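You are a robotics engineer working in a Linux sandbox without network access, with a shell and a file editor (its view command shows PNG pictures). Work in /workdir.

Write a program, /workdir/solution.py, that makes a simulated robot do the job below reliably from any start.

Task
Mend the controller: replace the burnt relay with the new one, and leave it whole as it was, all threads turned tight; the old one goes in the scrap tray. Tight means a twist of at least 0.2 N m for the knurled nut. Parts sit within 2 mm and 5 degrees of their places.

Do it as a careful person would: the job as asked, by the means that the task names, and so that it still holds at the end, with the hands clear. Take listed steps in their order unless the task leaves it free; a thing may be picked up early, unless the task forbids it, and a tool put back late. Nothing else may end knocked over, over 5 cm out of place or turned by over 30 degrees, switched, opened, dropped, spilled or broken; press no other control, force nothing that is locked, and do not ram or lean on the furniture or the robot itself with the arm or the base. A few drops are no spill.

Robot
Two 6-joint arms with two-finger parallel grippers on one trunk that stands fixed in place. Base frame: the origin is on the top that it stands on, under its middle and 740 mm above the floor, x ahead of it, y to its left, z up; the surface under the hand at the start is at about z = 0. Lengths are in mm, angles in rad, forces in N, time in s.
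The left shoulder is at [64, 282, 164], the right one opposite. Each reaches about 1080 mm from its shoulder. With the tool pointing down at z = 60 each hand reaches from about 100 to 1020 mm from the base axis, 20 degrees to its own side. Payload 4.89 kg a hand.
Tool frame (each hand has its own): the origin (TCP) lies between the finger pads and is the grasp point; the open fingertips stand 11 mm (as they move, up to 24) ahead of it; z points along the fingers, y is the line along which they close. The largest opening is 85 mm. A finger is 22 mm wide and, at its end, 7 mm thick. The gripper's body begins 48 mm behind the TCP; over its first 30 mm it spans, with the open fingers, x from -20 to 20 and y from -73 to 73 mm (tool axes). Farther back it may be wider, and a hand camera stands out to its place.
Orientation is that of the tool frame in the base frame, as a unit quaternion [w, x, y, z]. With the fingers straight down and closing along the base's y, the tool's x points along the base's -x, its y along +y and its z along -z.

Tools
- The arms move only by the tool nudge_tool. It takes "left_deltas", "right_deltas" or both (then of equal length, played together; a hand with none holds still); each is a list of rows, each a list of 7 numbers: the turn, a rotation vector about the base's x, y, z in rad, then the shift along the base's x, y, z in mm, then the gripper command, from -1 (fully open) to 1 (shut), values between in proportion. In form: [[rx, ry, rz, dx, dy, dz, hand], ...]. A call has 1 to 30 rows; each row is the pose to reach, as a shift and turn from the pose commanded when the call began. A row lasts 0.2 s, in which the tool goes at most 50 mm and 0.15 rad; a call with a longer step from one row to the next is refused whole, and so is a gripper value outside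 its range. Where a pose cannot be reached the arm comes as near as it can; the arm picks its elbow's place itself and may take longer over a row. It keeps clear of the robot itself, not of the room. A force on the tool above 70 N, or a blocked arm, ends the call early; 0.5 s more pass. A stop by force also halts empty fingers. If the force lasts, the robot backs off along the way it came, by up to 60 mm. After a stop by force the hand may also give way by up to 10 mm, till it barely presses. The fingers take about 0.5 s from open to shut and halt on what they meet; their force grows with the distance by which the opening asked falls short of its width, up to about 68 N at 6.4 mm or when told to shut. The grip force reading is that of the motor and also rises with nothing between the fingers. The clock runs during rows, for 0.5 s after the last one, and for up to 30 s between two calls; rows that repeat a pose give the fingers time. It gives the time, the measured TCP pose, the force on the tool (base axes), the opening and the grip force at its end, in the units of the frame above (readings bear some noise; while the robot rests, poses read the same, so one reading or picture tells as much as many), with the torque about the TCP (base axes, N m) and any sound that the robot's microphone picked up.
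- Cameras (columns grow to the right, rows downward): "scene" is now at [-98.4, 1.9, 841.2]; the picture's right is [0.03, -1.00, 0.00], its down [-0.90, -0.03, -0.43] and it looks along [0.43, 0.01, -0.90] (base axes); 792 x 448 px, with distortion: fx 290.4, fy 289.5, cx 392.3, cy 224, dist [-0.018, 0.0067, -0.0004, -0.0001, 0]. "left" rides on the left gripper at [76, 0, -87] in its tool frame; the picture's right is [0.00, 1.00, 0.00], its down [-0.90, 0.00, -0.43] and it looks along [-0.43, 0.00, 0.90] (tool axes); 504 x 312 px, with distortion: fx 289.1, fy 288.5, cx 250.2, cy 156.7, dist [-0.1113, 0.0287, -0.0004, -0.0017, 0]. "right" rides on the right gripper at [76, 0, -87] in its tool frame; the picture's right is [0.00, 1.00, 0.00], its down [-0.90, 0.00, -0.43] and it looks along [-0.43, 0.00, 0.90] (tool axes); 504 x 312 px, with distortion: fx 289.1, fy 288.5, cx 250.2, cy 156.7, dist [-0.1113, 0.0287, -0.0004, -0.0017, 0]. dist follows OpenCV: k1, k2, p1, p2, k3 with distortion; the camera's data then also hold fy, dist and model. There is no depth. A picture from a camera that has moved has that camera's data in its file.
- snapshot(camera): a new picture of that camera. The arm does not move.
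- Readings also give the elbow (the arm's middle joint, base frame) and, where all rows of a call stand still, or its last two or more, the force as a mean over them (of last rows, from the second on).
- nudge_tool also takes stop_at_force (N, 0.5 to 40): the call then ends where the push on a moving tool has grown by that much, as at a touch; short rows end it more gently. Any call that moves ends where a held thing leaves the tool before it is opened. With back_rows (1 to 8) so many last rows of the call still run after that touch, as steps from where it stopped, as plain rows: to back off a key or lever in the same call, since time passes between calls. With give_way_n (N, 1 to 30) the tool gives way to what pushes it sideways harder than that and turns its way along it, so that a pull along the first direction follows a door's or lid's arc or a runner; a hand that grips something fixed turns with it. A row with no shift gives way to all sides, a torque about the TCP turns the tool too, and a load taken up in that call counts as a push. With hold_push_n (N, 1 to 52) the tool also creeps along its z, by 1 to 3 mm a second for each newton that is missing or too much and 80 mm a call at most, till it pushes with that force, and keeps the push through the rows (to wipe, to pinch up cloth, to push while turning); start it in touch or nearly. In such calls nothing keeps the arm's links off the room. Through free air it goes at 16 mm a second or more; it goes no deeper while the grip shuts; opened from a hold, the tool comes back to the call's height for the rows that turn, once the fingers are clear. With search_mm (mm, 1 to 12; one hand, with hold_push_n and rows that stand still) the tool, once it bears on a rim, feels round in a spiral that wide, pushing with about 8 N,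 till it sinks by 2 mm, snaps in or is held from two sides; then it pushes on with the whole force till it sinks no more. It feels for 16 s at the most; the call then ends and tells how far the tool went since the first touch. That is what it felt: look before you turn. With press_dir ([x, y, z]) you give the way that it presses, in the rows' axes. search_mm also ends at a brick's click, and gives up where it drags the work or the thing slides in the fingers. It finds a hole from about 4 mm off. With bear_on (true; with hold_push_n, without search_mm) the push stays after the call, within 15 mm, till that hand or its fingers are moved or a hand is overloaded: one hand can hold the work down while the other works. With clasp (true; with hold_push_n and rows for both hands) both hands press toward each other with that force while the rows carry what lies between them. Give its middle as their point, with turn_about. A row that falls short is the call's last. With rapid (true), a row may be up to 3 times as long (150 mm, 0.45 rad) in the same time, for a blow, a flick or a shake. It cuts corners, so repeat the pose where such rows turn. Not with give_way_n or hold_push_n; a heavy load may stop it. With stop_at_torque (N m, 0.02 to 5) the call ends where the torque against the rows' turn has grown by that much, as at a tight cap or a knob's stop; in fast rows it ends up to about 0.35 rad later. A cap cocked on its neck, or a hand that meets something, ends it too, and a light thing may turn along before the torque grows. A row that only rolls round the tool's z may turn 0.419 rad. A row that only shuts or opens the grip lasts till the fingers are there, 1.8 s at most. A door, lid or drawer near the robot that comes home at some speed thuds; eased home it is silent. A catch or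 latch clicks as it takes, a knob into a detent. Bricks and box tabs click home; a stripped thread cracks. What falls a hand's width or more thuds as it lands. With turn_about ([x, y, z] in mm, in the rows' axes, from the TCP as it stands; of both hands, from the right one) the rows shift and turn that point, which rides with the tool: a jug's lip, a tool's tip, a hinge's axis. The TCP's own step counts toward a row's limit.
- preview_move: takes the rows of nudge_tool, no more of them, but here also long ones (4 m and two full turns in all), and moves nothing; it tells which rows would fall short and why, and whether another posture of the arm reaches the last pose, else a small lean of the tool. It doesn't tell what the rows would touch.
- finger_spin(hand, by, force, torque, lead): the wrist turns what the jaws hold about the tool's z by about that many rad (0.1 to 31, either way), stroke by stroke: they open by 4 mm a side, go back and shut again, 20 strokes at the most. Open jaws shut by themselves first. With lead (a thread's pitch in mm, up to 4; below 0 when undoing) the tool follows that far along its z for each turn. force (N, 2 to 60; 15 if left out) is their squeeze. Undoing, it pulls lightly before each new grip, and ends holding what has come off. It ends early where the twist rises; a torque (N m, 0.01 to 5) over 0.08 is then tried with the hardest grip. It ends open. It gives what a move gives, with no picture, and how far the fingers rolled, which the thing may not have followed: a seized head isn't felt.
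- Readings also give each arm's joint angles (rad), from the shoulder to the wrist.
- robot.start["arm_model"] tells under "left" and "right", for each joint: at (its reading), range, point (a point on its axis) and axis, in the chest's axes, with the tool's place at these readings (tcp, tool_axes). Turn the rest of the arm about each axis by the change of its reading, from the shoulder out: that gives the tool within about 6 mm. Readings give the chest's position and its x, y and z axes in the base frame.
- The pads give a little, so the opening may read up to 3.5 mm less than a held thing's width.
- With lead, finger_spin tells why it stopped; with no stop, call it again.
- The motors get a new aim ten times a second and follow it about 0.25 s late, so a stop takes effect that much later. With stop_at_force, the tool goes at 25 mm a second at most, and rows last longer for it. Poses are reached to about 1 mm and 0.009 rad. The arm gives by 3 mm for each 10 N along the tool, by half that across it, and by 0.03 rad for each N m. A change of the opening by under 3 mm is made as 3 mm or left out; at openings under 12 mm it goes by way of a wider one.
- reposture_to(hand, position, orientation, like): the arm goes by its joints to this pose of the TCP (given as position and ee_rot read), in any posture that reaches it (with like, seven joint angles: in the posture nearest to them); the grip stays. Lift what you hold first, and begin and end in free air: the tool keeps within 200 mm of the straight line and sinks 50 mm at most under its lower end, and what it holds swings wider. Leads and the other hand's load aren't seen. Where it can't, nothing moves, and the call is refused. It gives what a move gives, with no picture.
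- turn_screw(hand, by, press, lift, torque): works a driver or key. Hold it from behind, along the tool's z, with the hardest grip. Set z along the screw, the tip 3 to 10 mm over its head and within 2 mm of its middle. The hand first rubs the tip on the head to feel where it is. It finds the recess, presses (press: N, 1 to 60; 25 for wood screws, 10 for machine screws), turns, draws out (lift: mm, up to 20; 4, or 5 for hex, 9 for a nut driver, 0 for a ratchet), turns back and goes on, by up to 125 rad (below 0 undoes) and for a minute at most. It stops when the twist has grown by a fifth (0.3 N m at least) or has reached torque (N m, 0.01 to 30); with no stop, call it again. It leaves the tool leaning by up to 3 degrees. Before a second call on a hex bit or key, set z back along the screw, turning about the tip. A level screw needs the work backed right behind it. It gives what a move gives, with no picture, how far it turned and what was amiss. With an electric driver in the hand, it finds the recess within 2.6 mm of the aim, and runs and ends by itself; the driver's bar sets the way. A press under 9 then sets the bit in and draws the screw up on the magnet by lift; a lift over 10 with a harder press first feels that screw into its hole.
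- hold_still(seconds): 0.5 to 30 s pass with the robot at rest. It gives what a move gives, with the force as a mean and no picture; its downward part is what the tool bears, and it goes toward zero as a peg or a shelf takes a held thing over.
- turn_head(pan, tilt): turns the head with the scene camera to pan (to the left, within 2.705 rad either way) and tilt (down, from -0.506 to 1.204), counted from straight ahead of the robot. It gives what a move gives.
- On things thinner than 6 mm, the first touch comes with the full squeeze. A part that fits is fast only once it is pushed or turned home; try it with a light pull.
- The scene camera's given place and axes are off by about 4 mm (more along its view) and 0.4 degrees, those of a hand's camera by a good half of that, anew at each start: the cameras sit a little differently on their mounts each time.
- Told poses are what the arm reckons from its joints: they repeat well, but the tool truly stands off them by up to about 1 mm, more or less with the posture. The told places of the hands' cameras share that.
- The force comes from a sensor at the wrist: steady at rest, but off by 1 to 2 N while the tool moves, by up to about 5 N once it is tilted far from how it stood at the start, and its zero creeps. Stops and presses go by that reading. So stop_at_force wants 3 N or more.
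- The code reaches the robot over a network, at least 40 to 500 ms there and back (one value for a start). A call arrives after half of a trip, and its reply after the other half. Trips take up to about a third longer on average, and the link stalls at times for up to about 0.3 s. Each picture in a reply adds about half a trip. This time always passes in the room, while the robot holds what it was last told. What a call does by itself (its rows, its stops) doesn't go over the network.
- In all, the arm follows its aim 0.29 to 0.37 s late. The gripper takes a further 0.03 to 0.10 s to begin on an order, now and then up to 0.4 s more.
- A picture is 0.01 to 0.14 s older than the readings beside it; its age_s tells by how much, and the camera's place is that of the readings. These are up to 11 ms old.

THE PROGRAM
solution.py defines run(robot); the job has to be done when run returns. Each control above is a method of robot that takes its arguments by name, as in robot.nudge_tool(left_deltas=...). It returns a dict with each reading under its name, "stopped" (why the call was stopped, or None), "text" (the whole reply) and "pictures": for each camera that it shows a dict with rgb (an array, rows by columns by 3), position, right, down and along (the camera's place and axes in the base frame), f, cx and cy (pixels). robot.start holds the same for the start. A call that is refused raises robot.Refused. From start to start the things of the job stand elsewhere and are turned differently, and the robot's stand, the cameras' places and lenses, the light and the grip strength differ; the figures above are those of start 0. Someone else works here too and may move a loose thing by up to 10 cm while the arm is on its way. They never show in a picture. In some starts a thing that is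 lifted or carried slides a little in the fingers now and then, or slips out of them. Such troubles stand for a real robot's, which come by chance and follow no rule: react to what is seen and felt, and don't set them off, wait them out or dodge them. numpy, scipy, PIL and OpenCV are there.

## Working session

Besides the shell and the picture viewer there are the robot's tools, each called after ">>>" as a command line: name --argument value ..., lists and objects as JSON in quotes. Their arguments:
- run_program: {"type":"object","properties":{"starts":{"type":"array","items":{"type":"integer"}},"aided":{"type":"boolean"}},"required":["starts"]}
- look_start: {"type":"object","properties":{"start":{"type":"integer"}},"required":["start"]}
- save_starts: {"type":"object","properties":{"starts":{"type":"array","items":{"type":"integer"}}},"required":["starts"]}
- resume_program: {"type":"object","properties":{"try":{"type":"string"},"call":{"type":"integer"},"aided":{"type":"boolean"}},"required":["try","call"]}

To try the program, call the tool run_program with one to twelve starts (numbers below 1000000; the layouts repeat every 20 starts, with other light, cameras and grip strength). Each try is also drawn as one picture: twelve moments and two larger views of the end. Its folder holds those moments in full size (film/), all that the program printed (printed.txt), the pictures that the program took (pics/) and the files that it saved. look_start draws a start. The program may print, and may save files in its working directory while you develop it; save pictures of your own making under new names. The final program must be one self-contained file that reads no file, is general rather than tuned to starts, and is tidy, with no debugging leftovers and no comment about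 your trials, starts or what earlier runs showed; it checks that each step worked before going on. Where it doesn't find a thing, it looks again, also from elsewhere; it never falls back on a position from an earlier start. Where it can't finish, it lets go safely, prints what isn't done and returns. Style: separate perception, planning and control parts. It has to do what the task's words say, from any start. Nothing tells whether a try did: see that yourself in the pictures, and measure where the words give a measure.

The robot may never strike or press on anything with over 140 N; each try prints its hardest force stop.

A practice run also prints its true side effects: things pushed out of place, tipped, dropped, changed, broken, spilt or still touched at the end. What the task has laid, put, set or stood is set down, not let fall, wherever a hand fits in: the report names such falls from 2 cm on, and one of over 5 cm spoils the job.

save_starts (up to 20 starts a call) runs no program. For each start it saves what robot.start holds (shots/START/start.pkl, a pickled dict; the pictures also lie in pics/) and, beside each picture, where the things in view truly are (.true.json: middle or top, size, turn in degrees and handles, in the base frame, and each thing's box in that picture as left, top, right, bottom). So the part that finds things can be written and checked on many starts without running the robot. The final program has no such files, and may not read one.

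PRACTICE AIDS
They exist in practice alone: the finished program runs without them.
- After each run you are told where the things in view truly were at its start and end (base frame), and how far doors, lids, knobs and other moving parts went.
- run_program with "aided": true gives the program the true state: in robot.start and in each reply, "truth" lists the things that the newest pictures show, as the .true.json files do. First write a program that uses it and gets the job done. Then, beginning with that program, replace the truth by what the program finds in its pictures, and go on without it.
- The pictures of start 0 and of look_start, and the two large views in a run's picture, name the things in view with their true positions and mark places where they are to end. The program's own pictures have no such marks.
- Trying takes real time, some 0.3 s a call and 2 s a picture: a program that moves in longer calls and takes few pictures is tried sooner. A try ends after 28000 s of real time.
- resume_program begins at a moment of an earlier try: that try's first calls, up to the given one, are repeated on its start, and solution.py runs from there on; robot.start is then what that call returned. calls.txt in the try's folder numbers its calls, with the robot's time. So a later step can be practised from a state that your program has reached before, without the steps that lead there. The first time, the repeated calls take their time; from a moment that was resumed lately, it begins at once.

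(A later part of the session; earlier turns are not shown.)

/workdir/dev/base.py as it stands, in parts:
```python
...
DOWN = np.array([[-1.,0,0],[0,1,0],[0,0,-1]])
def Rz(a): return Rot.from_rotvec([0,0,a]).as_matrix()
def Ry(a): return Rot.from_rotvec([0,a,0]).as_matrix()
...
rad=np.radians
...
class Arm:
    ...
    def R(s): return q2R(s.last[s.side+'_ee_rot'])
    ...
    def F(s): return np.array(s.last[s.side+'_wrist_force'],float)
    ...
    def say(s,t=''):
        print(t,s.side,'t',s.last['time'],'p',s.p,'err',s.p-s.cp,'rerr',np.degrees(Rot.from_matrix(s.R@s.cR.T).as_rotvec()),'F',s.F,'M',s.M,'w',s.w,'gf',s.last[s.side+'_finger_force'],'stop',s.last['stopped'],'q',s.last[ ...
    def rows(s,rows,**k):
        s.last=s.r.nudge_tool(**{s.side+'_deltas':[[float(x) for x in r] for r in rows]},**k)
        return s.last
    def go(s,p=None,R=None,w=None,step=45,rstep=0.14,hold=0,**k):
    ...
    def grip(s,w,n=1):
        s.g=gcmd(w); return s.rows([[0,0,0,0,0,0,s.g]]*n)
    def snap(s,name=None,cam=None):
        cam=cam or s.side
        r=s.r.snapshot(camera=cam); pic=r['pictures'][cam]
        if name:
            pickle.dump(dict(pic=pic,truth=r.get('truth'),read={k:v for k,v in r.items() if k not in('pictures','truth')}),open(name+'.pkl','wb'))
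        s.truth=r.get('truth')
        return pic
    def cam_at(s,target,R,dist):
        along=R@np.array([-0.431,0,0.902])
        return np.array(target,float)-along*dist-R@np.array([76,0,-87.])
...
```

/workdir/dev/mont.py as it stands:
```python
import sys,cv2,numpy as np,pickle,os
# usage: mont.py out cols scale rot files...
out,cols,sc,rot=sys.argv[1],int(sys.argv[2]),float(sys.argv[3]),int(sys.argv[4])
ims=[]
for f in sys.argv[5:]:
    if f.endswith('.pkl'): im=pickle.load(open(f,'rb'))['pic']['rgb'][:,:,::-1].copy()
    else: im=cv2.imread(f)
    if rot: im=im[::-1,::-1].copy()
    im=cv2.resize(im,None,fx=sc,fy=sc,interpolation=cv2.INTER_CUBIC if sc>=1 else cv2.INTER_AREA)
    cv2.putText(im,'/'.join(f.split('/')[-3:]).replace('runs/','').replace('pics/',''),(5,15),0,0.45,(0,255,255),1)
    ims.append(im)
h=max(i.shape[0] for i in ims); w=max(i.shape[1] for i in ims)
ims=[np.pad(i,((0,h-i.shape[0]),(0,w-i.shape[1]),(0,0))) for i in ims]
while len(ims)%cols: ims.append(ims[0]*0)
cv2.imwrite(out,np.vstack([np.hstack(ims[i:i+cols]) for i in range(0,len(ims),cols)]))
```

>>> run_program --starts '[0]' --aided true

```text
start 0: the program ran to its end; ended at 244 s after 32 calls; force stops 0; side effects: cu nut0 is still touched; picture: runs/004_start0/film.png
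truly, at the start (base frame, mm): finned lid middle [270.0, 60.0, 56.0], turned -90.0 degrees; new relay middle [154.0, 68.0, 14.0], turned -125.0 degrees; knurled nut middle [270.0, 132.0, 78.0], turned -90.0 degrees; knurled nut middle [270.0, -12.0, 78.0], turned -90.0 degrees; scrap tray top [254.0, -179.0, 4.0], turned -62.0 degrees; parts bin middle [590.0, -305.0, 35.0], turned -91.0 degrees; heat sink middle [560.0, -306.0, 14.0], turned -91.0 degrees; heat sink middle [619.0, -305.0, 14.0], turned -92.0 degrees; leaflet middle [525.0, 173.0, 133.0], turned -89.0 degrees; capacitor middle [545.0, -428.0, 23.0], turned -88.0 degrees; capacitor middle [588.0, -428.0, 23.0], turned -87.0 degrees; parts bin middle [590.0, -450.0, 35.0], turned -88.0 degrees; capacitor middle [547.0, -474.0, 23.0], turned -90.0 degrees; scrap tray middle [254.0, -179.0, 11.0], turned -62.0 degrees; capacitor middle [590.0, -473.0, 23.0], turned -88.0 degrees; controller base middle [270.0, 60.0, 44.0], turned -90.0 degrees
truly, at the end (base frame, mm): finned lid middle [270.0, 60.0, 56.0], turned -90.0 degrees; new relay middle [154.0, 68.0, 14.0], turned -125.0 degrees; knurled nut middle [270.0, 133.0, 89.0], turned 30.0 degrees; knurled nut middle [270.0, -12.0, 78.0], turned -90.0 degrees; scrap tray top [254.0, -179.0, 4.0], turned -62.0 degrees; controller base middle [270.0, 60.0, 44.0], turned -90.0 degrees; leaflet middle [525.0, 173.0, 133.0], turned -89.0 degrees; parts bin middle [590.0, -305.0, 35.0], turned -91.0 degrees; heat sink middle [560.0, -306.0, 14.0], turned -91.0 degrees; heat sink middle [619.0, -305.0, 14.0], turned -92.0 degrees; scrap tray middle [254.0, -179.0, 11.0], turned -62.0 degrees; capacitor middle [545.0, -428.0, 23.0], turned -88.0 degrees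; capacitor middle [588.0, -428.0, 23.0], turned -87.0 degrees; parts bin middle [590.0, -450.0, 35.0], turned -88.0 degrees; capacitor middle [547.0, -474.0, 23.0], turned -90.0 degrees; capacitor middle [590.0, -473.0, 23.0], turned -88.0 degrees
, 28.0, 34.0], 'yaw': -125.0, 'tilt': 90, 'foot_top_z': [0.0, 28.0]}
     {'name': 'knurled nut', 'centre': [270.0, 132.0, 82.0], 'size': [26.0, 26.0, 14.0], 'yaw': 180.0, 'tilt': 0, 'foot_top_z': [75.0, 89.0]}
     {'name': 'knurled nut', 'centre': [270.0, -12.0, 78.0], 'size': [26.0, 26.0, 14.0], 'yaw': -90.0, 'tilt': 0, 'foot_top_z': [71.0, 85.0]}
     {'name': 'controller base', 'centre': [270.0, 60.0, 44.0], 'size': [176.0, 92.0, 68.0], 'yaw': -90.0, 'tilt': 0, 'foot_top_z': [10.0, 78.0]}
spin left t 225.5 p [269.7 131.7 104.1] err [-0.3 -0.3  6.1] rerr [-1.07 -0.95 54.51] F [-0.4  0.2 -0.2] M [-0.04 -0.07  0.  ] w 38.3 gf 0.1 stop None q [0.56, -0.208, 0.0, 2.426, 2.241, 1.578, 1.513] {}
fingers rolled: -12.008 | strokes: 5
     {'name': 'finned lid', 'centre': [270.0, 60.0, 56.0], 'size': [176.0, 92.0, 67.0], 'yaw': -90.0, 'tilt': 0, 'foot_top_z': [22.0, 89.0]}
     {'name': 'new relay', 'centre': [154.0, 68.0, 14.0], 'size': [28.0, 28.0, 34.0], 'yaw': -125.0, 'tilt': 90, 'foot_top_z': [0.0, 28.0]}
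     {'name': 'knurled nut', 'centre': [270.0, 132.0, 84.0], 'size': [26.0, 26.0, 14.0], 'yaw': 150.0, 'tilt': 0, 'foot_top_z': [77.0, 91.0]}
     {'name': 'knurled nut', 'centre': [270.0, -12.0, 78.0], 'size': [26.0, 26.0, 14.0], 'yaw': -90.0, 'tilt': 0, 'foot_top_z': [71.0, 85.0]}
     {'name': 'controller base', 'centre': [270.0, 60.0, 44.0], 'size': [176.0, 92.0, 68.0], 'yaw': -90.0, 'tilt': 0, 'foot_top_z': [10.0, 78.0]}
spin left t 244.1 p [269.8 132.4 108.8] err [-0.2  0.4 10.8] rerr [ -1.23  -0.68 114.49] F [-0.5 -0.1 -1. ] M [-0.01 -0.08 -0.01] w 25.5 gf 67.8 stop it has come off its thread and is still held q [0.56, -0.216, 0.0, 2.414, 2.215, 1.58, 2.559] {}
fingers rolled: -4.189 | strokes: 2 | stopped: it has come off its thread and is still held
     {'name': 'finned lid', 'centre': [270.0, 60.0, 56.0], 'size': [176.0, 92.0, 67.0], 'yaw': -90.0, 'tilt': 0, 'foot_top_z': [22.0, 89.0]}
     {'name': 'new relay', 'centre': [154.0, 68.0, 14.0], 'size': [28.0, 28.0, 34.0], 'yaw': -125.0, 'tilt': 90, 'foot_top_z': [0.0, 28.0]}
     {'name': 'knurled nut', 'centre': [270.0, 133.0, 89.0], 'size': [26.0, 26.0, 14.0], 'yaw': 30.0, 'tilt': 2, 'foot_top_z': [81.0, 97.0]}
     {'name': 'knurled nut', 'centre': [270.0, -12.0, 78.0], 'size': [26.0, 26.0, 14.0], 'yaw': -90.0, 'tilt': 0, 'foot_top_z': [71.0, 85.0]}
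     {'name': 'controller base', 'centre': [270.0, 60.0, 44.0], 'size': [176.0, 92.0, 68.0], 'yaw': -90.0, 'tilt': 0, 'foot_top_z': [10.0, 78.0]}
```

```bash
cd /workdir && grep -v "^     " runs/004_start0/printed.txt | cut -c1-260; grep "132.0, 8" runs/004_start0/printed.txt; python3 dev/mont.py tmp/a.png 3 1.2 1 runs/004_start0/n?.pkl runs/004_start0/s[013].pkl
```

```text
above left t 5.7 p [300.2 330.4  35.1] err [0.2 0.4 0.1] rerr [-0.11 -0.11  0.23] F [-0.8 -0.1  0.9] M [ 0.   -0.11  0.01] w 85.3 gf 0.1 stop None q [-0.194, -0.367, 0.0, 2.747, 2.382, 1.569, -0.192] {}
touch 85 left t 8.8 p [300.5 330.5  17. ] err [ 0.5  0.5 12. ] rerr [-0.11 -0.11  0.23] F [-0.6 -0.3  0.4] M [ 0.03 -0.08  0.02] w 85.3 gf 0.0 stop None q [-0.194, -0.279, 0.0, 2.777, 2.499, 1.569, -0.192] {}
left hand out of reach, approached as far as the arm can: row 11 (row 11: the arm would meet the robot's body; short by 5.0 mm and 0.0 rad) | left joints allow a turn about the tool's z of: [2.793, -3.142]
held left t 9.9 p [300.5 330.5  17.1] err [ 0.5  0.5 12.1] rerr [-0.11 -0.11  0.23] F [-0.5 -0.5  0.7] M [ 0.06 -0.08  0.02] w 85.3 gf 0.1 stop None q [-0.194, -0.279, 0.0, 2.777, 2.499, 1.569, -0.192] {}
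above left t 11.5 p [299.6 330.3  47.2] err [-0.4  0.3 12.2] rerr [-0.11 -0.11  0.23] F [-0.4 -0.7  0.4] M [ 0.09 -0.06 -0.01] w 60.3 gf 0.0 stop None q [-0.194, -0.421, 0.0, 2.726, 2.307, 1.569, -0.192] {}
touch 60 left t 15.5 p [300.3 330.3  19.1] err [0. 0. 0.] rerr [0. 0. 0.] F [-0.4 -0.5  0.5] M [ 0.06 -0.09  0.02] w 60.3 gf 0.0 stop stopped in row 15 (left hand): the force on the tool changed by as much as was asked; the commanded pose now lies on the row's
left joints allow a turn about the tool's z of: [2.793, -3.142] | stopped in row 15 (left hand): the force on the tool changed by as much as was asked; the commanded pose now lies on the row's line, as far along as the tool got
held left t 16.8 p [300.3 330.3  19.1] err [0. 0. 0.] rerr [-0.    0.    0.11] F [-0.5 -0.2  0.3] M [ 0.03 -0.05  0.03] w 60.3 gf 0.2 stop None q [-0.194, -0.29, 0.0, 2.775, 2.485, 1.569, -0.192] {}
above left t 18.4 p [300.1 329.3  34.8] err [ 0.1 -0.7 -0.2] rerr [0. 0. 0.] F [-0.4 -0.3  0.3] M [ 0.02 -0.04 -0.03] w 40.3 gf 0.0 stop None q [-0.19, -0.365, 0.0, 2.747, 2.384, 1.569, -0.187] {}
touch 40 left t 20.7 p [300.3 329.2  22.6] err [0. 0. 0.] rerr [0. 0. 0.] F [-0.2 -0.2  0.9] M [ 0.01 -0.08  0.01] w 40.3 gf 0.1 stop stopped in row 8 (left hand): the force on the tool changed by as much as was asked; the commanded pose now lies on the row's 
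left joints allow a turn about the tool's z of: [2.793, -3.142] | stopped in row 8 (left hand): the force on the tool changed by as much as was asked; the commanded pose now lies on the row's line, as far along as the tool got
held left t 21.9 p [300.2 329.2  22.6] err [-0.1  0.   0. ] rerr [0. 0. 0.] F [-0.4  0.2  0.8] M [-0.03 -0.08  0.02] w 40.3 gf 0.1 stop None q [-0.19, -0.307, 0.0, 2.768, 2.463, 1.569, -0.187] {}
above left t 23.5 p [300.  330.5  34.6] err [ 0.   0.5 -0.4] rerr [ 0.   -0.   -0.11] F [-0.8 -0.8  0.2] M [ 0.1  -0.1  -0.01] w 28.4 gf 0.1 stop None q [-0.195, -0.367, 0.0, 2.749, 2.384, 1.569, -0.194] {}
touch 28 left t 25.8 p [299.8 330.9  23.7] err [0. 0. 0.] rerr [0. 0. 0.] F [-0.3 -0.8  1.1] M [ 0.11 -0.08  0.01] w 28.4 gf 0.1 stop stopped in row 8 (left hand): the force on the tool changed by as much as was asked; the commanded pose now lies on the row's 
left joints allow a turn about the tool's z of: [2.793, -3.142] | stopped in row 8 (left hand): the force on the tool changed by as much as was asked; the commanded pose now lies on the row's line, as far along as the tool got
held left t 26.9 p [299.8 330.9  23.7] err [0. 0. 0.] rerr [-0.    0.    0.11] F [-0.4 -0.9  0.7] M [ 0.14 -0.07  0.01] w 28.4 gf 0.1 stop None q [-0.195, -0.316, 0.0, 2.768, 2.452, 1.569, -0.194] {}
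above left t 28.8 p [299.5 329.8  34.8] err [-0.5 -0.2 -0.2] rerr [-0.    0.    0.11] F [ 0.  -1.   0.1] M [0.15 0.01 0.  ] w 14.5 gf 0.1 stop None q [-0.192, -0.368, 0.0, 2.749, 2.382, 1.569, -0.19] {}
touch 14 left t 31.1 p [299.7 329.8  24.3] err [0. 0. 0.] rerr [0. 0. 0.] F [-0.1 -0.5  0.9] M [ 0.07 -0.03  0.02] w 14.5 gf 0.1 stop stopped in row 8 (left hand): the force on the tool changed by as much as was asked; the commanded pose now lies on the row's 
left joints allow a turn about the tool's z of: [2.793, -3.142] | stopped in row 8 (left hand): the force on the tool changed by as much as was asked; the commanded pose now lies on the row's line, as far along as the tool got
held left t 32.2 p [299.7 329.8  24.3] err [0. 0. 0.] rerr [0. 0. 0.] F [-0.4 -0.4  0.7] M [ 0.05 -0.06  0.02] w 14.5 gf 0.0 stop None q [-0.192, -0.319, 0.0, 2.766, 2.449, 1.569, -0.188] {}
 left t 38.1 p [269.9 131.8  98.1] err [-0.1 -0.2  0.1] rerr [ 0.11  0.34 -0.34] F [-0.3  0.1  0.8] M [-0.01 -0.05  0.01] w 45.2 gf 0.0 stop None q [0.555, -0.183, 0.0, 2.417, 2.229, 1.569, 0.55] {}
spin left t 100.8 p [270.2 131.8 100.2] err [ 0.2 -0.2  2.2] rerr [  0.14   0.69 119.9 ] F [ 0.1 -0.2 -0.2] M [0.   0.02 0.  ] w 38.3 gf 0.0 stop None q [0.546, -0.192, 0.0, 2.417, 2.225, 1.56, 2.639] {}
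fingers rolled: -11.537 | strokes: 6
spin left t 164.0 p [270.  132.1 101.9] err [0.  0.1 3.9] rerr [-1.52  0.   87.4 ] F [-0.7 -0.4 -0.3] M [ 0.05 -0.12  0.02] w 38.3 gf 0.0 stop None q [0.552, -0.206, 0.0, 2.429, 2.246, 1.566, 2.079] {}
fingers rolled: -12.008 | strokes: 5
spin left t 225.5 p [269.7 131.7 104.1] err [-0.3 -0.3  6.1] rerr [-1.07 -0.95 54.51] F [-0.4  0.2 -0.2] M [-0.04 -0.07  0.  ] w 38.3 gf 0.1 stop None q [0.56, -0.208, 0.0, 2.426, 2.241, 1.578, 1.513] {}
fingers rolled: -12.008 | strokes: 5
spin left t 244.1 p [269.8 132.4 108.8] err [-0.2  0.4 10.8] rerr [ -1.23  -0.68 114.49] F [-0.5 -0.1 -1. ] M [-0.01 -0.08 -0.01] w 25.5 gf 67.8 stop it has come off its thread and is still held q [0.56, -0.216, 0.0, 2.414, 2.215, 1.58, 2.559] {}
fingers rolled: -4.189 | strokes: 2 | stopped: it has come off its thread and is still held
     {'name': 'knurled nut', 'centre': [270.0, 132.0, 80.0], 'size': [26.0, 26.0, 14.0], 'yaw': -148.0, 'tilt': 0, 'foot_top_z': [73.0, 87.0]}
     {'name': 'knurled nut', 'centre': [270.0, 132.0, 82.0], 'size': [26.0, 26.0, 14.0], 'yaw': 180.0, 'tilt': 0, 'foot_top_z': [75.0, 89.0]}
     {'name': 'knurled nut', 'centre': [270.0, 132.0, 84.0], 'size': [26.0, 26.0, 14.0], 'yaw': 150.0, 'tilt': 0, 'foot_top_z': [77.0, 91.0]}
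```

View /workdir/tmp/a.png

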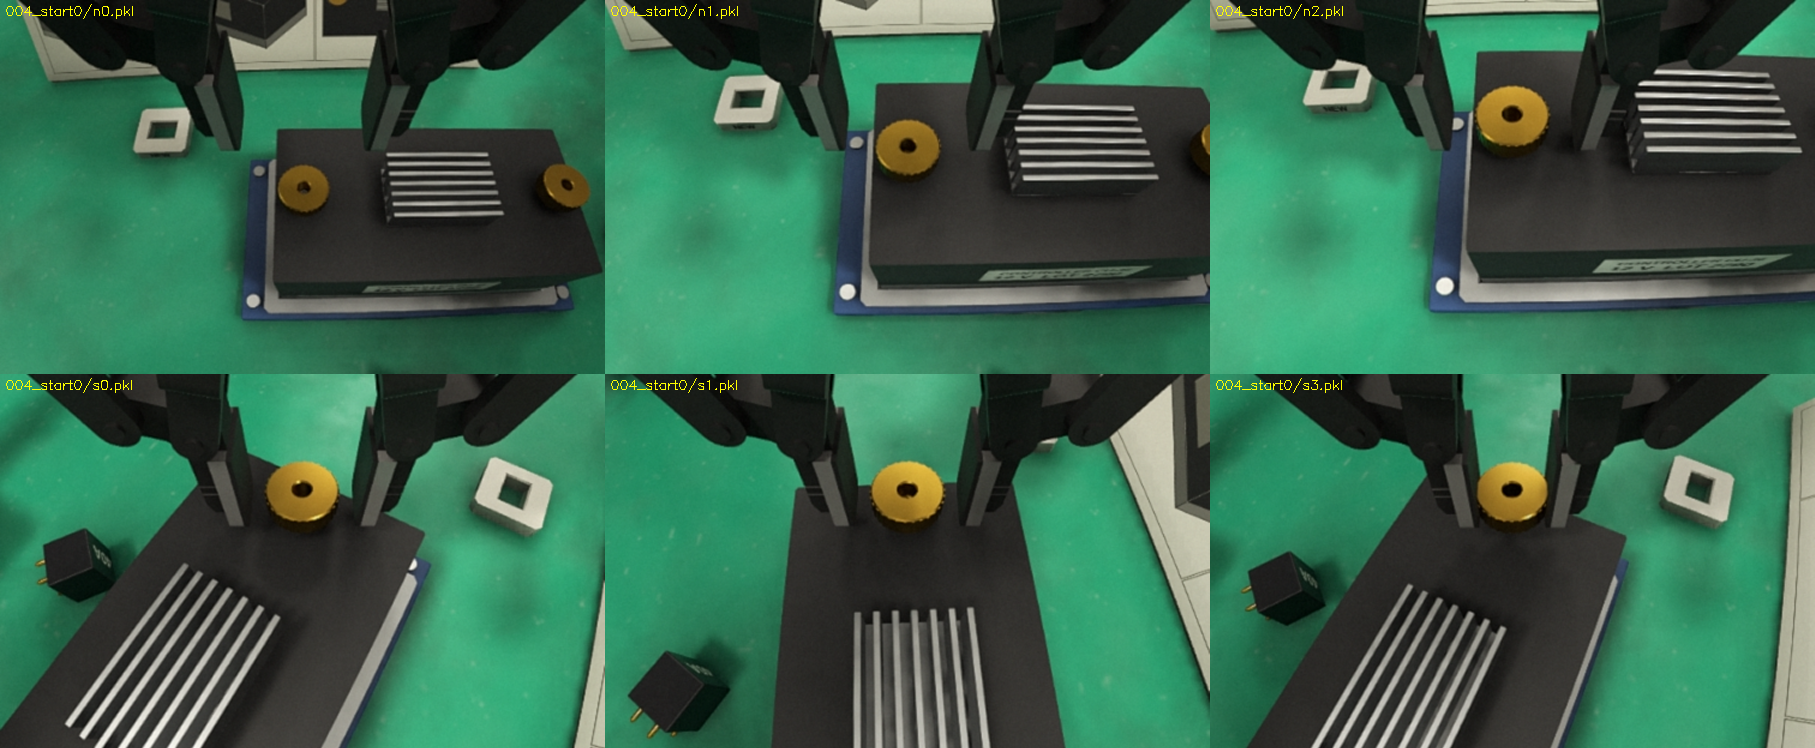

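```bash
cd /workdir && cat >> dev/base.py <<'EOF'
def extra(r):
    std=('time','left_','right_','chest','head pan')
    return ' | '.join(l for l in r['text'].split('\n') if not l.startswith(std))
def show(tr):
    for t in tr or []:
        if t['name'] not in ('capacitor','heat sink','parts bin','leaflet','scrap tray'): print('    ',*t.values())
def flat(R):
    return Rz(np.arctan2(-R[1,0],-R[0,0]))@DOWN
EOF
cat > dev/e3.py <<'EOF'
def run(robot):
    L=Arm(robot,'left'); L.g=1.
    print({k:v for k,v in robot.start.items() if k not in('pictures','truth','text','arm_model')})
    L.go(L.cp+[0,0,40]); L.go([270,132,150],DOWN); L.say()
    L.go([370,100,150]); L.go([370,100,40]); L.go([370,100,20],step=1.5,stop_at_force=4); L.say('down'); print(extra(L.last))
    L.grip(40); L.go([370,100,60]); L.snap('a0'); show(L.truth)
    L.go([370,100,140]); L.go([270,-12,140]); L.say(); print(extra(L.last))
    q=L.last['left_joint angles'][6]
    a0=-2.9-q
    L.go(R=Rz(a0/2)@DOWN,rstep=0.41); L.go(R=Rz(a0)@DOWN,rstep=0.41); L.say(); print(extra(L.last))
    L.go([270,-12,98]); L.say()
    S=5.76; n=14
    for k in range(8):
        L.grip(22); L.say('grip')
        L.rows([[0,0,S*i/n,0,0,S*i/n/6.283,L.g] for i in range(1,n+1)]); L.cp[2]+=S/6.283; L.cR=Rz(S)@L.cR; L.say('turn'); print(extra(L.last))
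        if k>=4:
            L.go(L.cp+[0,0,2],hold=2); L.say('pull')
            if L.F[2]>-2: break
            L.go(L.cp-[0,0,2])
        L.grip(36)
        L.rows([[0,0,-S*i/n,0,0,0,L.g] for i in range(1,n+1)]); L.cR=Rz(-S)@L.cR
    L.snap('a1'); show(L.truth)
    L.go(L.cp+[0,0,40]); L.go(R=DOWN,rstep=.41)
    L.go([370,20,150]); L.go([370,20,40]); L.go([370,20,20],step=1.5,stop_at_force=4); L.say('down'); print(extra(L.last))
    L.grip(40); L.go([370,20,60]); L.snap('a2'); show(L.truth)
    L.go([370,20,150]); L.go([270,60,150],w=75); L.snap('a3')
    L.go([270,60,150],Rz(np.pi/2)@DOWN,w=55); L.go([270,60,98]); L.snap('a4')
    L.grip(0); L.say('lid')
    L.go([270,60,120],step=5); L.say('lift'); L.go([270,60,175],hold=3); L.say('lift'); L.snap('a5'); show(L.truth)
EOF
cat dev/base.py dev/e3.py > solution.py
```

```text
(no output)
```

>>> resume_program --try "004_start0" --call 32 --aided true

```text
start 0: the program ran to its end; ended at 361 s after 63 calls; force stops 0; side effects: cu lid is still touched; picture: runs/005_start0/film.png
truly, at the start (base frame, mm): finned lid middle [270.0, 60.0, 56.0], turned -90.0 degrees; new relay middle [154.0, 68.0, 14.0], turned -125.0 degrees; knurled nut middle [270.0, 132.0, 78.0], turned -90.0 degrees; knurled nut middle [270.0, -12.0, 78.0], turned -90.0 degrees; scrap tray top [254.0, -179.0, 4.0], turned -62.0 degrees; parts bin middle [590.0, -305.0, 35.0], turned -91.0 degrees; heat sink middle [560.0, -306.0, 14.0], turned -91.0 degrees; heat sink middle [619.0, -305.0, 14.0], turned -92.0 degrees; leaflet middle [525.0, 173.0, 133.0], turned -89.0 degrees; capacitor middle [545.0, -428.0, 23.0], turned -88.0 degrees; capacitor middle [588.0, -428.0, 23.0], turned -87.0 degrees; parts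 bin middle [590.0, -450.0, 35.0], turned -88.0 degrees; capacitor middle [547.0, -474.0, 23.0], turned -90.0 degrees; scrap tray middle [254.0, -179.0, 11.0], turned -62.0 degrees; capacitor middle [590.0, -473.0, 23.0], turned -88.0 degrees; controller base middle [270.0, 60.0, 44.0], turned -90.0 degrees
truly, at the end (base frame, mm): hold-down bar middle [270.0, 61.0, 63.0], turned -90.0 degrees; finned lid middle [269.0, 61.0, 133.0], turned -90.0 degrees; new relay middle [154.0, 68.0, 14.0], turned -125.0 degrees; knurled nut middle [369.0, 100.0, 7.0], turned -77.0 degrees; knurled nut middle [369.0, 21.0, 7.0], turned -54.0 degrees; scrap tray top [254.0, -179.0, 4.0], turned -62.0 degrees; controller base middle [270.0, 60.0, 44.0], turned -90.0 degrees; parts bin middle [590.0, -305.0, 35.0], turned -91.0 degrees; heat sink middle [560.0, -306.0, 14.0], turned -91.0 degrees; leaflet middle [525.0, 173.0, 133.0], turned -89.0 degrees; scrap tray middle [254.0, -179.0, 11.0], turned -62.0 degrees; heat sink middle [619.0, -305.0, 14.0], turned -92.0 degrees; capacitor middle [545.0, -428.0, 23.0], turned -88.0 degrees; capacitor middle [588.0, -428.0, 23.0], turned -87.0 degrees; parts bin middle [590.0, -450.0, 35.0], turned -88.0 degrees; capacitor middle [547.0, -474.0, 23.0], turned -90.0 degrees
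f 26.4 stop None q [0.836, 0.115, 0.0, 2.108, 2.229, 1.571, 2.848] {}
     finned lid [270.0, 61.0, 56.0] [176.0, 92.0, 67.0] -90.0 0 [22.0, 89.0]
     new relay [154.0, 68.0, 14.0] [28.0, 28.0, 34.0] -125.0 90 [0.0, 28.0]
     knurled nut [369.0, 100.0, 7.0] [26.0, 26.0, 14.0] -77.0 0 [0.0, 14.0]
     knurled nut [269.0, -12.0, 86.0] [26.0, 26.0, 14.0] 61.0 0 [79.0, 94.0]
     controller base [270.0, 60.0, 44.0] [176.0, 92.0, 68.0] -90.0 0 [10.0, 78.0]
down left t 345.3 p [370.4  20.6  26.5] err [0. 0. 0.] rerr [0. 0. 0.] F [-0.3 -0.2  0.6] M [ 0.02 -0.06  0.02] w 25.5 gf 26.3 stop stopped in row 11 (left hand): the force on the tool changed by as much as was asked; the commanded pose now lies on the row's line, as far along as the tool got q [0.641, 0.319, 0.0, 2.121, 2.443, 1.567, 0.639] {}
left joints allow a turn about the tool's z of: [3.665, -2.269] | stopped in row 11 (left hand): the force on the tool changed by as much as was asked; the commanded pose now lies on the row's line, as far along as the tool got
     finned lid [270.0, 61.0, 56.0] [176.0, 92.0, 67.0] -90.0 0 [22.0, 89.0]
     new relay [154.0, 68.0, 14.0] [28.0, 28.0, 34.0] -125.0 90 [0.0, 28.0]
     knurled nut [369.0, 100.0, 7.0] [26.0, 26.0, 14.0] -77.0 0 [0.0, 14.0]
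     knurled nut [369.0, 21.0, 7.0] [26.0, 26.0, 14.0] -54.0 0 [0.0, 14.0]
     controller base [270.0, 60.0, 44.0] [176.0, 92.0, 68.0] -90.0 0 [10.0, 78.0]
lid left t 357.3 p [269.6  60.   98.3] err [-0.4  0.   0.3] rerr [-0.24  0.08 -0.  ] F [ 0.  -1.2  0.2] M [ 0.06 -0.07  0.03] w 36.0 gf 67.0 stop None q [0.714, -0.021, 0.0, 2.279, 2.26, 1.567, 2.285] {}
lift left t 359.1 p [269.6  60.  120.1] err [-0.4  0.   0.1] rerr [-0.24  0.08 -0.08] F [-0.4  0.3 -1.8] M [-0.05 -0.05  0.  ] w 36.0 gf 66.7 stop None q [0.714, -0.063, 0.0, 2.248, 2.187, 1.567, 2.283] {}
lift left t 360.9 p [269.8  59.8 175.4] err [-0.2 -0.2  0.4] rerr [-0.24  0.08 -0.08] F [ 0.1 -0.8 -1.9] M [0.11 0.   0.  ] w 36.0 gf 67.8 stop None q [0.714, -0.143, 0.0, 2.155, 2.012, 1.567, 2.283] {}
     hold-down bar [270.0, 61.0, 63.0] [160.0, 18.0, 10.0] -90.0 0 [58.0, 68.0]
     finned lid [269.0, 61.0, 133.0] [176.0, 92.0, 67.0] -90.0 0 [99.0, 166.0]
     new relay [154.0, 68.0, 14.0] [28.0, 28.0, 34.0] -125.0 90 [0.0, 28.0]
     knurled nut [369.0, 100.0, 7.0] [26.0, 26.0, 14.0] -77.0 0 [0.0, 14.0]
     knurled nut [369.0, 21.0, 7.0] [26.0, 26.0, 14.0] -54.0 0 [0.0, 14.0]
     controller base [270.0, 60.0, 44.0] [176.0, 92.0, 68.0] -90.0 0 [10.0, 78.0]
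```

```bash
cd /workdir; grep -v "^     " runs/005_start0/printed.txt | cut -c1-230 | head -40;  python3 dev/mont.py tmp/a.png 3 1.2 1 runs/005_start0/a?.pkl; tail -3 runs/005_start0/calls.txt
```

```text
{'stopped': None, 'time': 244.3, 'left_position': [269.8, 132.3, 109.0], 'left_ee_rot': [-0.005, 0.841, -0.541, 0.009], 'left_wrist_force': [-0.7, 0.3, -1.0], 'left_moment': [-0.05, -0.1, -0.01], 'left_gripper_width': 25.5, 'left_
 left t 249.2 p [270.3 131.8 150.5] err [ 0.3 -0.2  0.5] rerr [ 0.34 -0.    0.23] F [-0.3 -0.6 -0.7] M [ 0.07 -0.05  0.  ] w 25.5 gf 68.0 stop None q [0.559, -0.279, 0.0, 2.327, 2.044, 1.576, 0.562] {}
down left t 255.1 p [369.7  99.8  27.1] err [0. 0. 0.] rerr [0. 0. 0.] F [0.2 0.  0.8] M [-0.04 -0.01  0.01] w 25.2 gf 68.0 stop stopped in row 12 (left hand): the force on the tool changed by as much as was asked; the commanded p
left joints allow a turn about the tool's z of: [3.491, -2.443] | stopped in row 12 (left hand): the force on the tool changed by as much as was asked; the commanded pose now lies on the row's line, as far along as the tool got
 left t 260.4 p [270.5 -12.1 139.8] err [ 0.5 -0.1 -0.2] rerr [ 0.11 -0.11 -0.  ] F [-0.6 -0.8  0.1] M [ 0.1  -0.08  0.02] w 40.0 gf 0.0 stop None q [0.838, 0.07, 0.0, 2.054, 2.117, 1.578, 0.843] {}
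left joints allow a turn about the tool's z of: [3.84, -2.094]
 left t 264.0 p [270.6 -12.1 139.5] err [ 0.6 -0.1 -0.5] rerr [ 0.15 -0.29 -0.46] F [-0.4 -0.5  0.6] M [ 0.07 -0.06  0.  ] w 40.0 gf 0.0 stop None q [0.838, 0.068, 0.0, 2.058, 2.126, 1.576, -2.913] {}
left joints allow a turn about the tool's z of: [0.0, -5.934]
 left t 265.0 p [270.  -11.7  98.2] err [0.  0.3 0.2] rerr [ 0.15 -0.29 -0.24] F [-0.1 -0.4 -0.2] M [ 0.06 -0.03  0.02] w 40.0 gf 0.0 stop None q [0.838, 0.131, 0.0, 2.115, 2.246, 1.576, -2.909] {}
grip left t 266.5 p [269.8 -11.7  98.4] err [-0.2  0.3  0.4] rerr [ 0.08 -0.14 -0.24] F [-0.1 -0.4  0.4] M [ 0.15 -0.09 -0.03] w 26.1 gf 26.0 stop None q [0.838, 0.129, 0.0, 2.117, 2.248, 1.574, -2.909] {}
turn left t 270.4 p [269.9 -11.2  99.1] err [-0.1   0.8   0.18] rerr [ 0.25 -0.03 -0.24] F [-1.4  2.8  0.8] M [ 0.03 -0.08 -0.01] w 26.1 gf 25.8 stop None q [0.836, 0.129, 0.0, 2.114, 2.241, 1.574, 2.848] {}
left joints allow a turn about the tool's z of: [5.76, -0.175]
grip left t 276.4 p [269.8 -11.6  98.9] err [-0.2   0.4  -0.02] rerr [ 0.29 -0.21 -0.2 ] F [-0.6 -0.5  0.5] M [0.03 0.   0.  ] w 26.1 gf 26.2 stop None q [0.838, 0.129, 0.0, 2.114, 2.241, 1.576, -2.906] {}
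turn left t 280.1 p [270.  -11.6 100. ] err [0.   0.4  0.17] rerr [ 0.04 -0.16 -0.24] F [-0.8 -0.3 -0.1] M [ 0.03 -0.03 -0.03] w 25.5 gf 25.7 stop None q [0.836, 0.127, 0.0, 2.115, 2.243, 1.574, 2.85] {}
left joints allow a turn about the tool's z of: [5.76, -0.175]
grip left t 286.2 p [269.9 -11.9  99.7] err [-0.1   0.1  -0.13] rerr [ 0.15 -0.29 -0.09] F [-0.4 -0.1 -0.1] M [-0.02 -0.03  0.  ] w 25.5 gf 26.7 stop None q [0.84, 0.129, 0.0, 2.114, 2.244, 1.576, -2.906] {}
turn left t 289.8 p [270.1 -11.7 100.6] err [ 0.1   0.3  -0.15] rerr [ 0.1  -0.06 -0.24] F [-1.5 -0.5  0.6] M [ 0.05 -0.16 -0.02] w 25.5 gf 25.9 stop None q [0.836, 0.126, 0.0, 2.114, 2.241, 1.573, 2.848] {}
left joints allow a turn about the tool's z of: [5.76, -0.175]
grip left t 295.8 p [270.  -11.9 100.7] err [ 0.    0.1  -0.05] rerr [ 0.29 -0.21 -0.35] F [ 0.  -0.3 -0.3] M [0.   0.02 0.01] w 25.5 gf 26.3 stop None q [0.838, 0.127, 0.0, 2.11, 2.236, 1.576, -2.911] {}
turn left t 299.5 p [270.  -11.6 101.5] err [ 0.    0.4  -0.17] rerr [-0.09 -0.35 -0.4 ] F [-1.  -0.5  0. ] M [ 0.06 -0.06 -0.01] w 25.5 gf 26.2 stop None q [0.836, 0.124, 0.0, 2.115, 2.243, 1.573, 2.848] {}
left joints allow a turn about the tool's z of: [5.76, -0.175]
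grip left t 305.6 p [269.9 -11.8 101.2] err [-0.1   0.2  -0.47] rerr [ 0.4  -0.25 -0.35] F [-0.6 -0.8  0.4] M [ 0.07 -0.06  0.02] w 25.5 gf 25.9 stop None q [0.84, 0.127, 0.0, 2.11, 2.236, 1.58, -2.909] {}
turn left t 310.1 p [270.  -11.7 102.2] err [ 0.    0.3  -0.38] rerr [-0.15 -0.45 -0.4 ] F [-0.6 -0.7  0. ] M [ 0.05 -0.03  0.01] w 25.5 gf 25.7 stop None q [0.838, 0.122, 0.0, 2.115, 2.243, 1.574, 2.847] {}
left joints allow a turn about the tool's z of: [5.76, -0.175]
pull left t 311.5 p [270.  -11.6 103.1] err [ 0.    0.4  -1.48] rerr [-0.18 -0.29 -0.5 ] F [-0.1  1.5 -3.4] M [-0.11  0.01 -0.02] w 25.5 gf 25.7 stop None q [0.836, 0.119, 0.0, 2.115, 2.241, 1.573, 2.845] {}
grip left t 319.4 p [269.9 -11.8 102.2] err [-0.1   0.2  -0.38] rerr [ 0.15 -0.29 -0.35] F [-0.3  0.   0.2] M [ 0.   -0.01  0.01] w 25.5 gf 26.3 stop None q [0.84, 0.124, 0.0, 2.11, 2.234, 1.578, -2.911] {}
turn left t 323.0 p [270.  -11.6 103. ] err [ 0.   0.4 -0.5] rerr [-0.06 -0.1  -0.4 ] F [-1.1  0.1  0.5] M [ 0.03 -0.05 -0.02] w 25.5 gf 26.2 stop None q [0.836, 0.122, 0.0, 2.112, 2.234, 1.571, 2.845] {}
left joints allow a turn about the tool's z of: [5.76, -0.175]
pull left t 324.4 p [270.  -11.5 103.2] err [ 0.   0.5 -2.3] rerr [-0.16 -0.04 -0.5 ] F [ 0.   0.3 -5.4] M [-0.03 -0.02 -0.01] w 25.5 gf 26.7 stop None q [0.834, 0.12, 0.0, 2.112, 2.234, 1.571, 2.845] {}
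grip left t 331.5 p [269.9 -11.8 103.5] err [-0.1  0.2 -0. ] rerr [ 0.04 -0.25 -0.24] F [-0.2 -0.5  0.3] M [ 0.04 -0.02  0.01] w 25.5 gf 25.9 stop None q [0.838, 0.122, 0.0, 2.11, 2.234, 1.576, -2.909] {}
turn left t 335.1 p [270.1 -11.8 104.2] err [ 0.1   0.2  -0.22] rerr [-0.12 -0.19 -0.15] F [-0.3 -0.3  0.1] M [ 0.04 -0.04  0.01] w 25.5 gf 26.7 stop None q [0.836, 0.119, 0.0, 2.112, 2.234, 1.571, 2.85] {}
left joints allow a turn about the tool's z of: [5.76, -0.175]
pull left t 336.5 p [269.9 -11.9 106. ] err [-0.1   0.1  -0.42] rerr [-0.12 -0.19 -0.24] F [-1.3 -0.5 -0.6] M [ 0.07 -0.18  0.01] w 25.5 gf 26.4 stop None q [0.836, 0.115, 0.0, 2.108, 2.229, 1.571, 2.848] {}
down left t 345.3 p [370.4  20.6  26.5] err [0. 0. 0.] rerr [0. 0. 0.] F [-0.3 -0.2  0.6] M [ 0.02 -0.06  0.02] w 25.5 gf 26.3 stop stopped in row 11 (left hand): the force on the tool changed by as much as was asked; the commande
left joints allow a turn about the tool's z of: [3.665, -2.269] | stopped in row 11 (left hand): the force on the tool changed by as much as was asked; the commanded pose now lies on the row's line, as far along as the tool got
lid left t 357.3 p [269.6  60.   98.3] err [-0.4  0.   0.3] rerr [-0.24  0.08 -0.  ] F [ 0.  -1.2  0.2] M [ 0.06 -0.07  0.03] w 36.0 gf 67.0 stop None q [0.714, -0.021, 0.0, 2.279, 2.26, 1.567, 2.285] {}
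lift left t 359.1 p [269.6  60.  120.1] err [-0.4  0.   0.1] rerr [-0.24  0.08 -0.08] F [-0.4  0.3 -1.8] M [-0.05 -0.05  0.  ] w 36.0 gf 66.7 stop None q [0.714, -0.063, 0.0, 2.248, 2.187, 1.567, 2.283] {}
lift left t 360.9 p [269.8  59.8 175.4] err [-0.2 -0.2  0.4] rerr [-0.24  0.08 -0.08] F [ 0.1 -0.8 -1.9] M [0.11 0.   0.  ] w 36.0 gf 67.8 stop None q [0.714, -0.143, 0.0, 2.155, 2.012, 1.567, 2.283] {}
93 359.1 s nudge_tool
94 360.9 s nudge_tool
95 361.1 s snapshot
```

View /workdir/tmp/a.png

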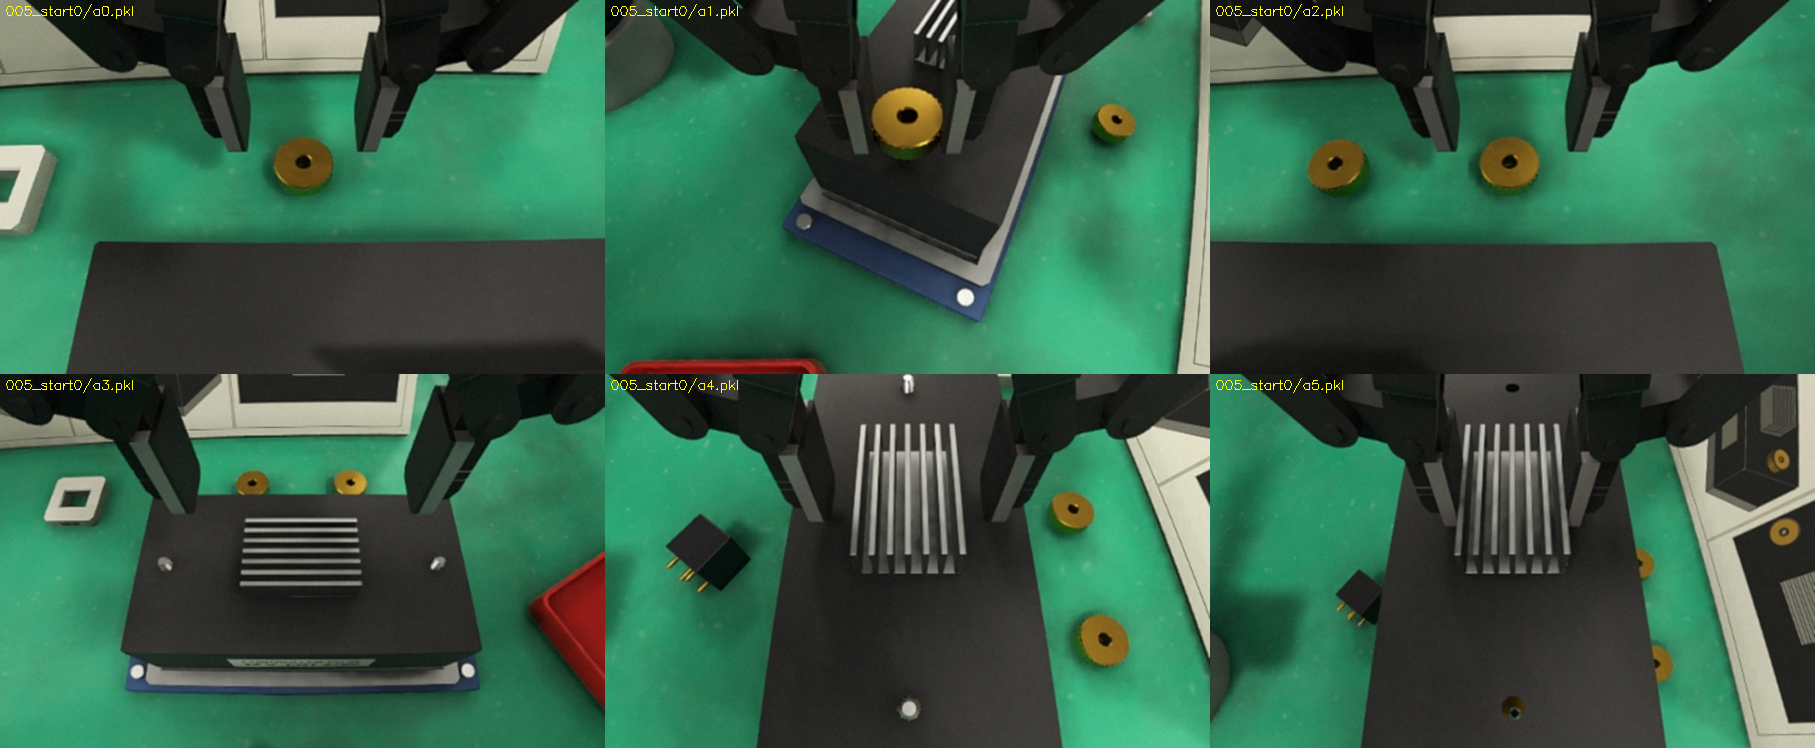

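```bash
cd /workdir && cat > dev/e4.py <<'EOF'
def run(robot):
    L=Arm(robot,'left'); L.g=1.
    Q=Rz(np.pi/2)@DOWN
    L.go([340,400,175],Q); L.go([340,400,85]); L.go([340,400,70],step=1.5,stop_at_force=5); L.say('down')
    L.grip(55); L.go([340,400,170]); L.snap('b0'); show(L.truth)
    L.go([270,60,170],DOWN,w=85,rstep=.14); L.go([255,60,150]); L.snap('b1'); show(L.truth)
    L.go([270,60,150],Q,w=40); L.snap('b2')
    L.go([270,60,84]); L.grip(10); L.say('bar'); L.snap('b3')
    L.go([270,60,115],step=5); L.say('lift'); L.go([270,60,140]); L.snap('b4'); show(L.truth)
    L.go([185,160,140]); L.say(); print(extra(L.last))
    L.go([405,60,140]); L.go([405,60,36]); L.go([405,60,20],step=1.5,stop_at_force=4); L.say('down')
    L.grip(32); L.go([405,60,140]); L.snap('b5')
    L.go([255,60,140],DOWN,w=85); L.snap('b6'); show(L.truth)
    L.go([275,60,95]); L.snap('b7')
    R=Ry(rad(25))@DOWN
    L.go(L.cam_at([270,60,58],R,150),R); L.say(); L.snap('b8')
    L.go([270,60,140],DOWN)
EOF
cat dev/base.py dev/e4.py > solution.py
```

```text
(no output)
```

>>> resume_program --try "005_start0" --call 95 --aided true

```text
start 0: the program ran to its end; ended at 402 s after 31 calls; force stops 0; side effects: none; picture: runs/006_start0/film.png
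truly, at the start (base frame, mm): finned lid middle [270.0, 60.0, 56.0], turned -90.0 degrees; new relay middle [154.0, 68.0, 14.0], turned -125.0 degrees; knurled nut middle [270.0, 132.0, 78.0], turned -90.0 degrees; knurled nut middle [270.0, -12.0, 78.0], turned -90.0 degrees; scrap tray top [254.0, -179.0, 4.0], turned -62.0 degrees; parts bin middle [590.0, -305.0, 35.0], turned -91.0 degrees; heat sink middle [560.0, -306.0, 14.0], turned -91.0 degrees; heat sink middle [619.0, -305.0, 14.0], turned -92.0 degrees; leaflet middle [525.0, 173.0, 133.0], turned -89.0 degrees; capacitor middle [545.0, -428.0, 23.0], turned -88.0 degrees; capacitor middle [588.0, -428.0, 23.0], turned -87.0 degrees; parts bin middle [590.0, -450.0, 35.0], turned -88.0 degrees; capacitor middle [547.0, -474.0, 23.0], turned -90.0 degrees; scrap tray middle [254.0, -179.0, 11.0], turned -62.0 degrees; capacitor middle [590.0, -473.0, 23.0], turned -88.0 degrees; controller base middle [270.0, 60.0, 44.0], turned -90.0 degrees
truly, at the end (base frame, mm): hold-down bar middle [405.0, 60.0, 5.0], turned -90.0 degrees; finned lid middle [339.0, 400.0, 34.0], turned -90.0 degrees; timer relay middle [270.0, 104.0, 41.0], turned -90.0 degrees; new relay middle [154.0, 68.0, 14.0], turned -125.0 degrees; pump relay middle [270.0, 16.0, 41.0], turned -90.0 degrees; knurled nut middle [369.0, 100.0, 7.0], turned -84.0 degrees; knurled nut middle [369.0, 20.0, 7.0], turned -54.0 degrees; burnt relay middle [270.0, 60.0, 41.0], turned -90.0 degrees; scrap tray top [254.0, -179.0, 4.0], turned -62.0 degrees; controller base middle [270.0, 60.0, 44.0], turned -90.0 degrees; scrap tray middle [254.0, -179.0, 11.0], turned -62.0 degrees; leaflet middle [525.0, 173.0, 133.0], turned -89.0 degrees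; parts bin middle [590.0, -305.0, 35.0], turned -91.0 degrees; heat sink middle [560.0, -306.0, 14.0], turned -91.0 degrees; heat sink middle [619.0, -305.0, 14.0], turned -92.0 degrees; capacitor middle [545.0, -428.0, 23.0], turned -88.0 degrees
 28.0, 34.0] -90.0 0 [24.0, 58.0]
     controller base [270.0, 60.0, 44.0] [176.0, 92.0, 68.0] -90.0 0 [10.0, 78.0]
bar left t 379.2 p [270.   60.   84.1] err [0.  0.  0.1] rerr [ 0.08  0.24 -0.08] F [-0.4  0.   0.4] M [-0.05 -0.04  0.01] w 18.0 gf 48.0 stop None q [0.714, 0.01, 0.0, 2.295, 2.302, 1.569, 2.285] {}
lift left t 381.7 p [269.8  59.9 114.6] err [-0.2 -0.1 -0.4] rerr [ 0.08  0.24 -0.08] F [ 0.2 -0.5 -0.8] M [ 0.07  0.02 -0.01] w 18.0 gf 48.6 stop None q [0.714, -0.049, 0.0, 2.253, 2.199, 1.569, 2.283] {}
     hold-down bar [269.0, 61.0, 119.0] [160.0, 18.0, 10.0] -90.0 0 [114.0, 124.0]
     finned lid [339.0, 400.0, 34.0] [176.0, 92.0, 67.0] -90.0 0 [0.0, 67.0]
     new relay [154.0, 68.0, 14.0] [28.0, 28.0, 34.0] -125.0 90 [0.0, 28.0]
     knurled nut [369.0, 100.0, 7.0] [26.0, 26.0, 14.0] -84.0 0 [0.0, 14.0]
     knurled nut [369.0, 20.0, 7.0] [26.0, 26.0, 14.0] -54.0 0 [0.0, 14.0]
     controller base [270.0, 60.0, 44.0] [176.0, 92.0, 68.0] -90.0 0 [10.0, 78.0]
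 left t 384.4 p [185.3 160.1 139.7] err [ 0.3  0.1 -0.3] rerr [ 0.    0.16 -0.08] F [-0.9  0.1  0.1] M [-0.01 -0.15  0.01] w 18.0 gf 48.1 stop None q [0.637, -0.501, 0.0, 2.478, 1.974, 1.569, 2.206] {}
left joints allow a turn about the tool's z of: [5.236, -0.698]
down left t 390.6 p [405.3  59.4  25.7] err [0. 0. 0.] rerr [0. 0. 0.] F [-0.7  0.1  0.3] M [-0.08 -0.12  0.01] w 18.0 gf 47.9 stop stopped in row 10 (left hand): the force on the tool changed by as much as was asked; the commanded pose now lies on the row's line, as far along as the tool got q [0.534, 0.311, 0.0, 2.135, 2.442, 1.571, 2.103] {}
     hold-down bar [405.0, 60.0, 5.0] [160.0, 18.0, 10.0] -90.0 0 [0.0, 10.0]
     finned lid [339.0, 400.0, 34.0] [176.0, 92.0, 67.0] -90.0 0 [0.0, 67.0]
     timer relay [270.0, 104.0, 41.0] [28.0, 28.0, 34.0] -90.0 0 [24.0, 58.0]
     new relay [154.0, 68.0, 14.0] [28.0, 28.0, 34.0] -125.0 90 [0.0, 28.0]
     pump relay [270.0, 16.0, 41.0] [28.0, 28.0, 34.0] -90.0 0 [24.0, 58.0]
     knurled nut [369.0, 100.0, 7.0] [26.0, 26.0, 14.0] -84.0 0 [0.0, 14.0]
     knurled nut [369.0, 20.0, 7.0] [26.0, 26.0, 14.0] -54.0 0 [0.0, 14.0]
     burnt relay [270.0, 60.0, 41.0] [28.0, 28.0, 34.0] -90.0 0 [24.0, 58.0]
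     controller base [270.0, 60.0, 44.0] [176.0, 92.0, 68.0] -90.0 0 [10.0, 78.0]
 left t 400.0 p [300.5  60.3  97.2] err [-0.2   0.3   0.22] rerr [-0.58 -0.04  0.01] F [-1.2  0.4 -2.1] M [-0.07  0.    0.04] w 85.3 gf 0.0 stop None q [0.534, 0.157, 0.0, 2.04, 1.82, 1.347, 0.487] {}
```

```bash
cd /workdir; python3 dev/mont.py tmp/a.png 3 1.2 1 runs/006_start0/b[012345].pkl; python3 dev/mont.py tmp/b.png 2 1.9 1 runs/006_start0/b[678].pkl; tail -1 runs/006_start0/calls.txt
```

```text
126 402.0 s nudge_tool
```

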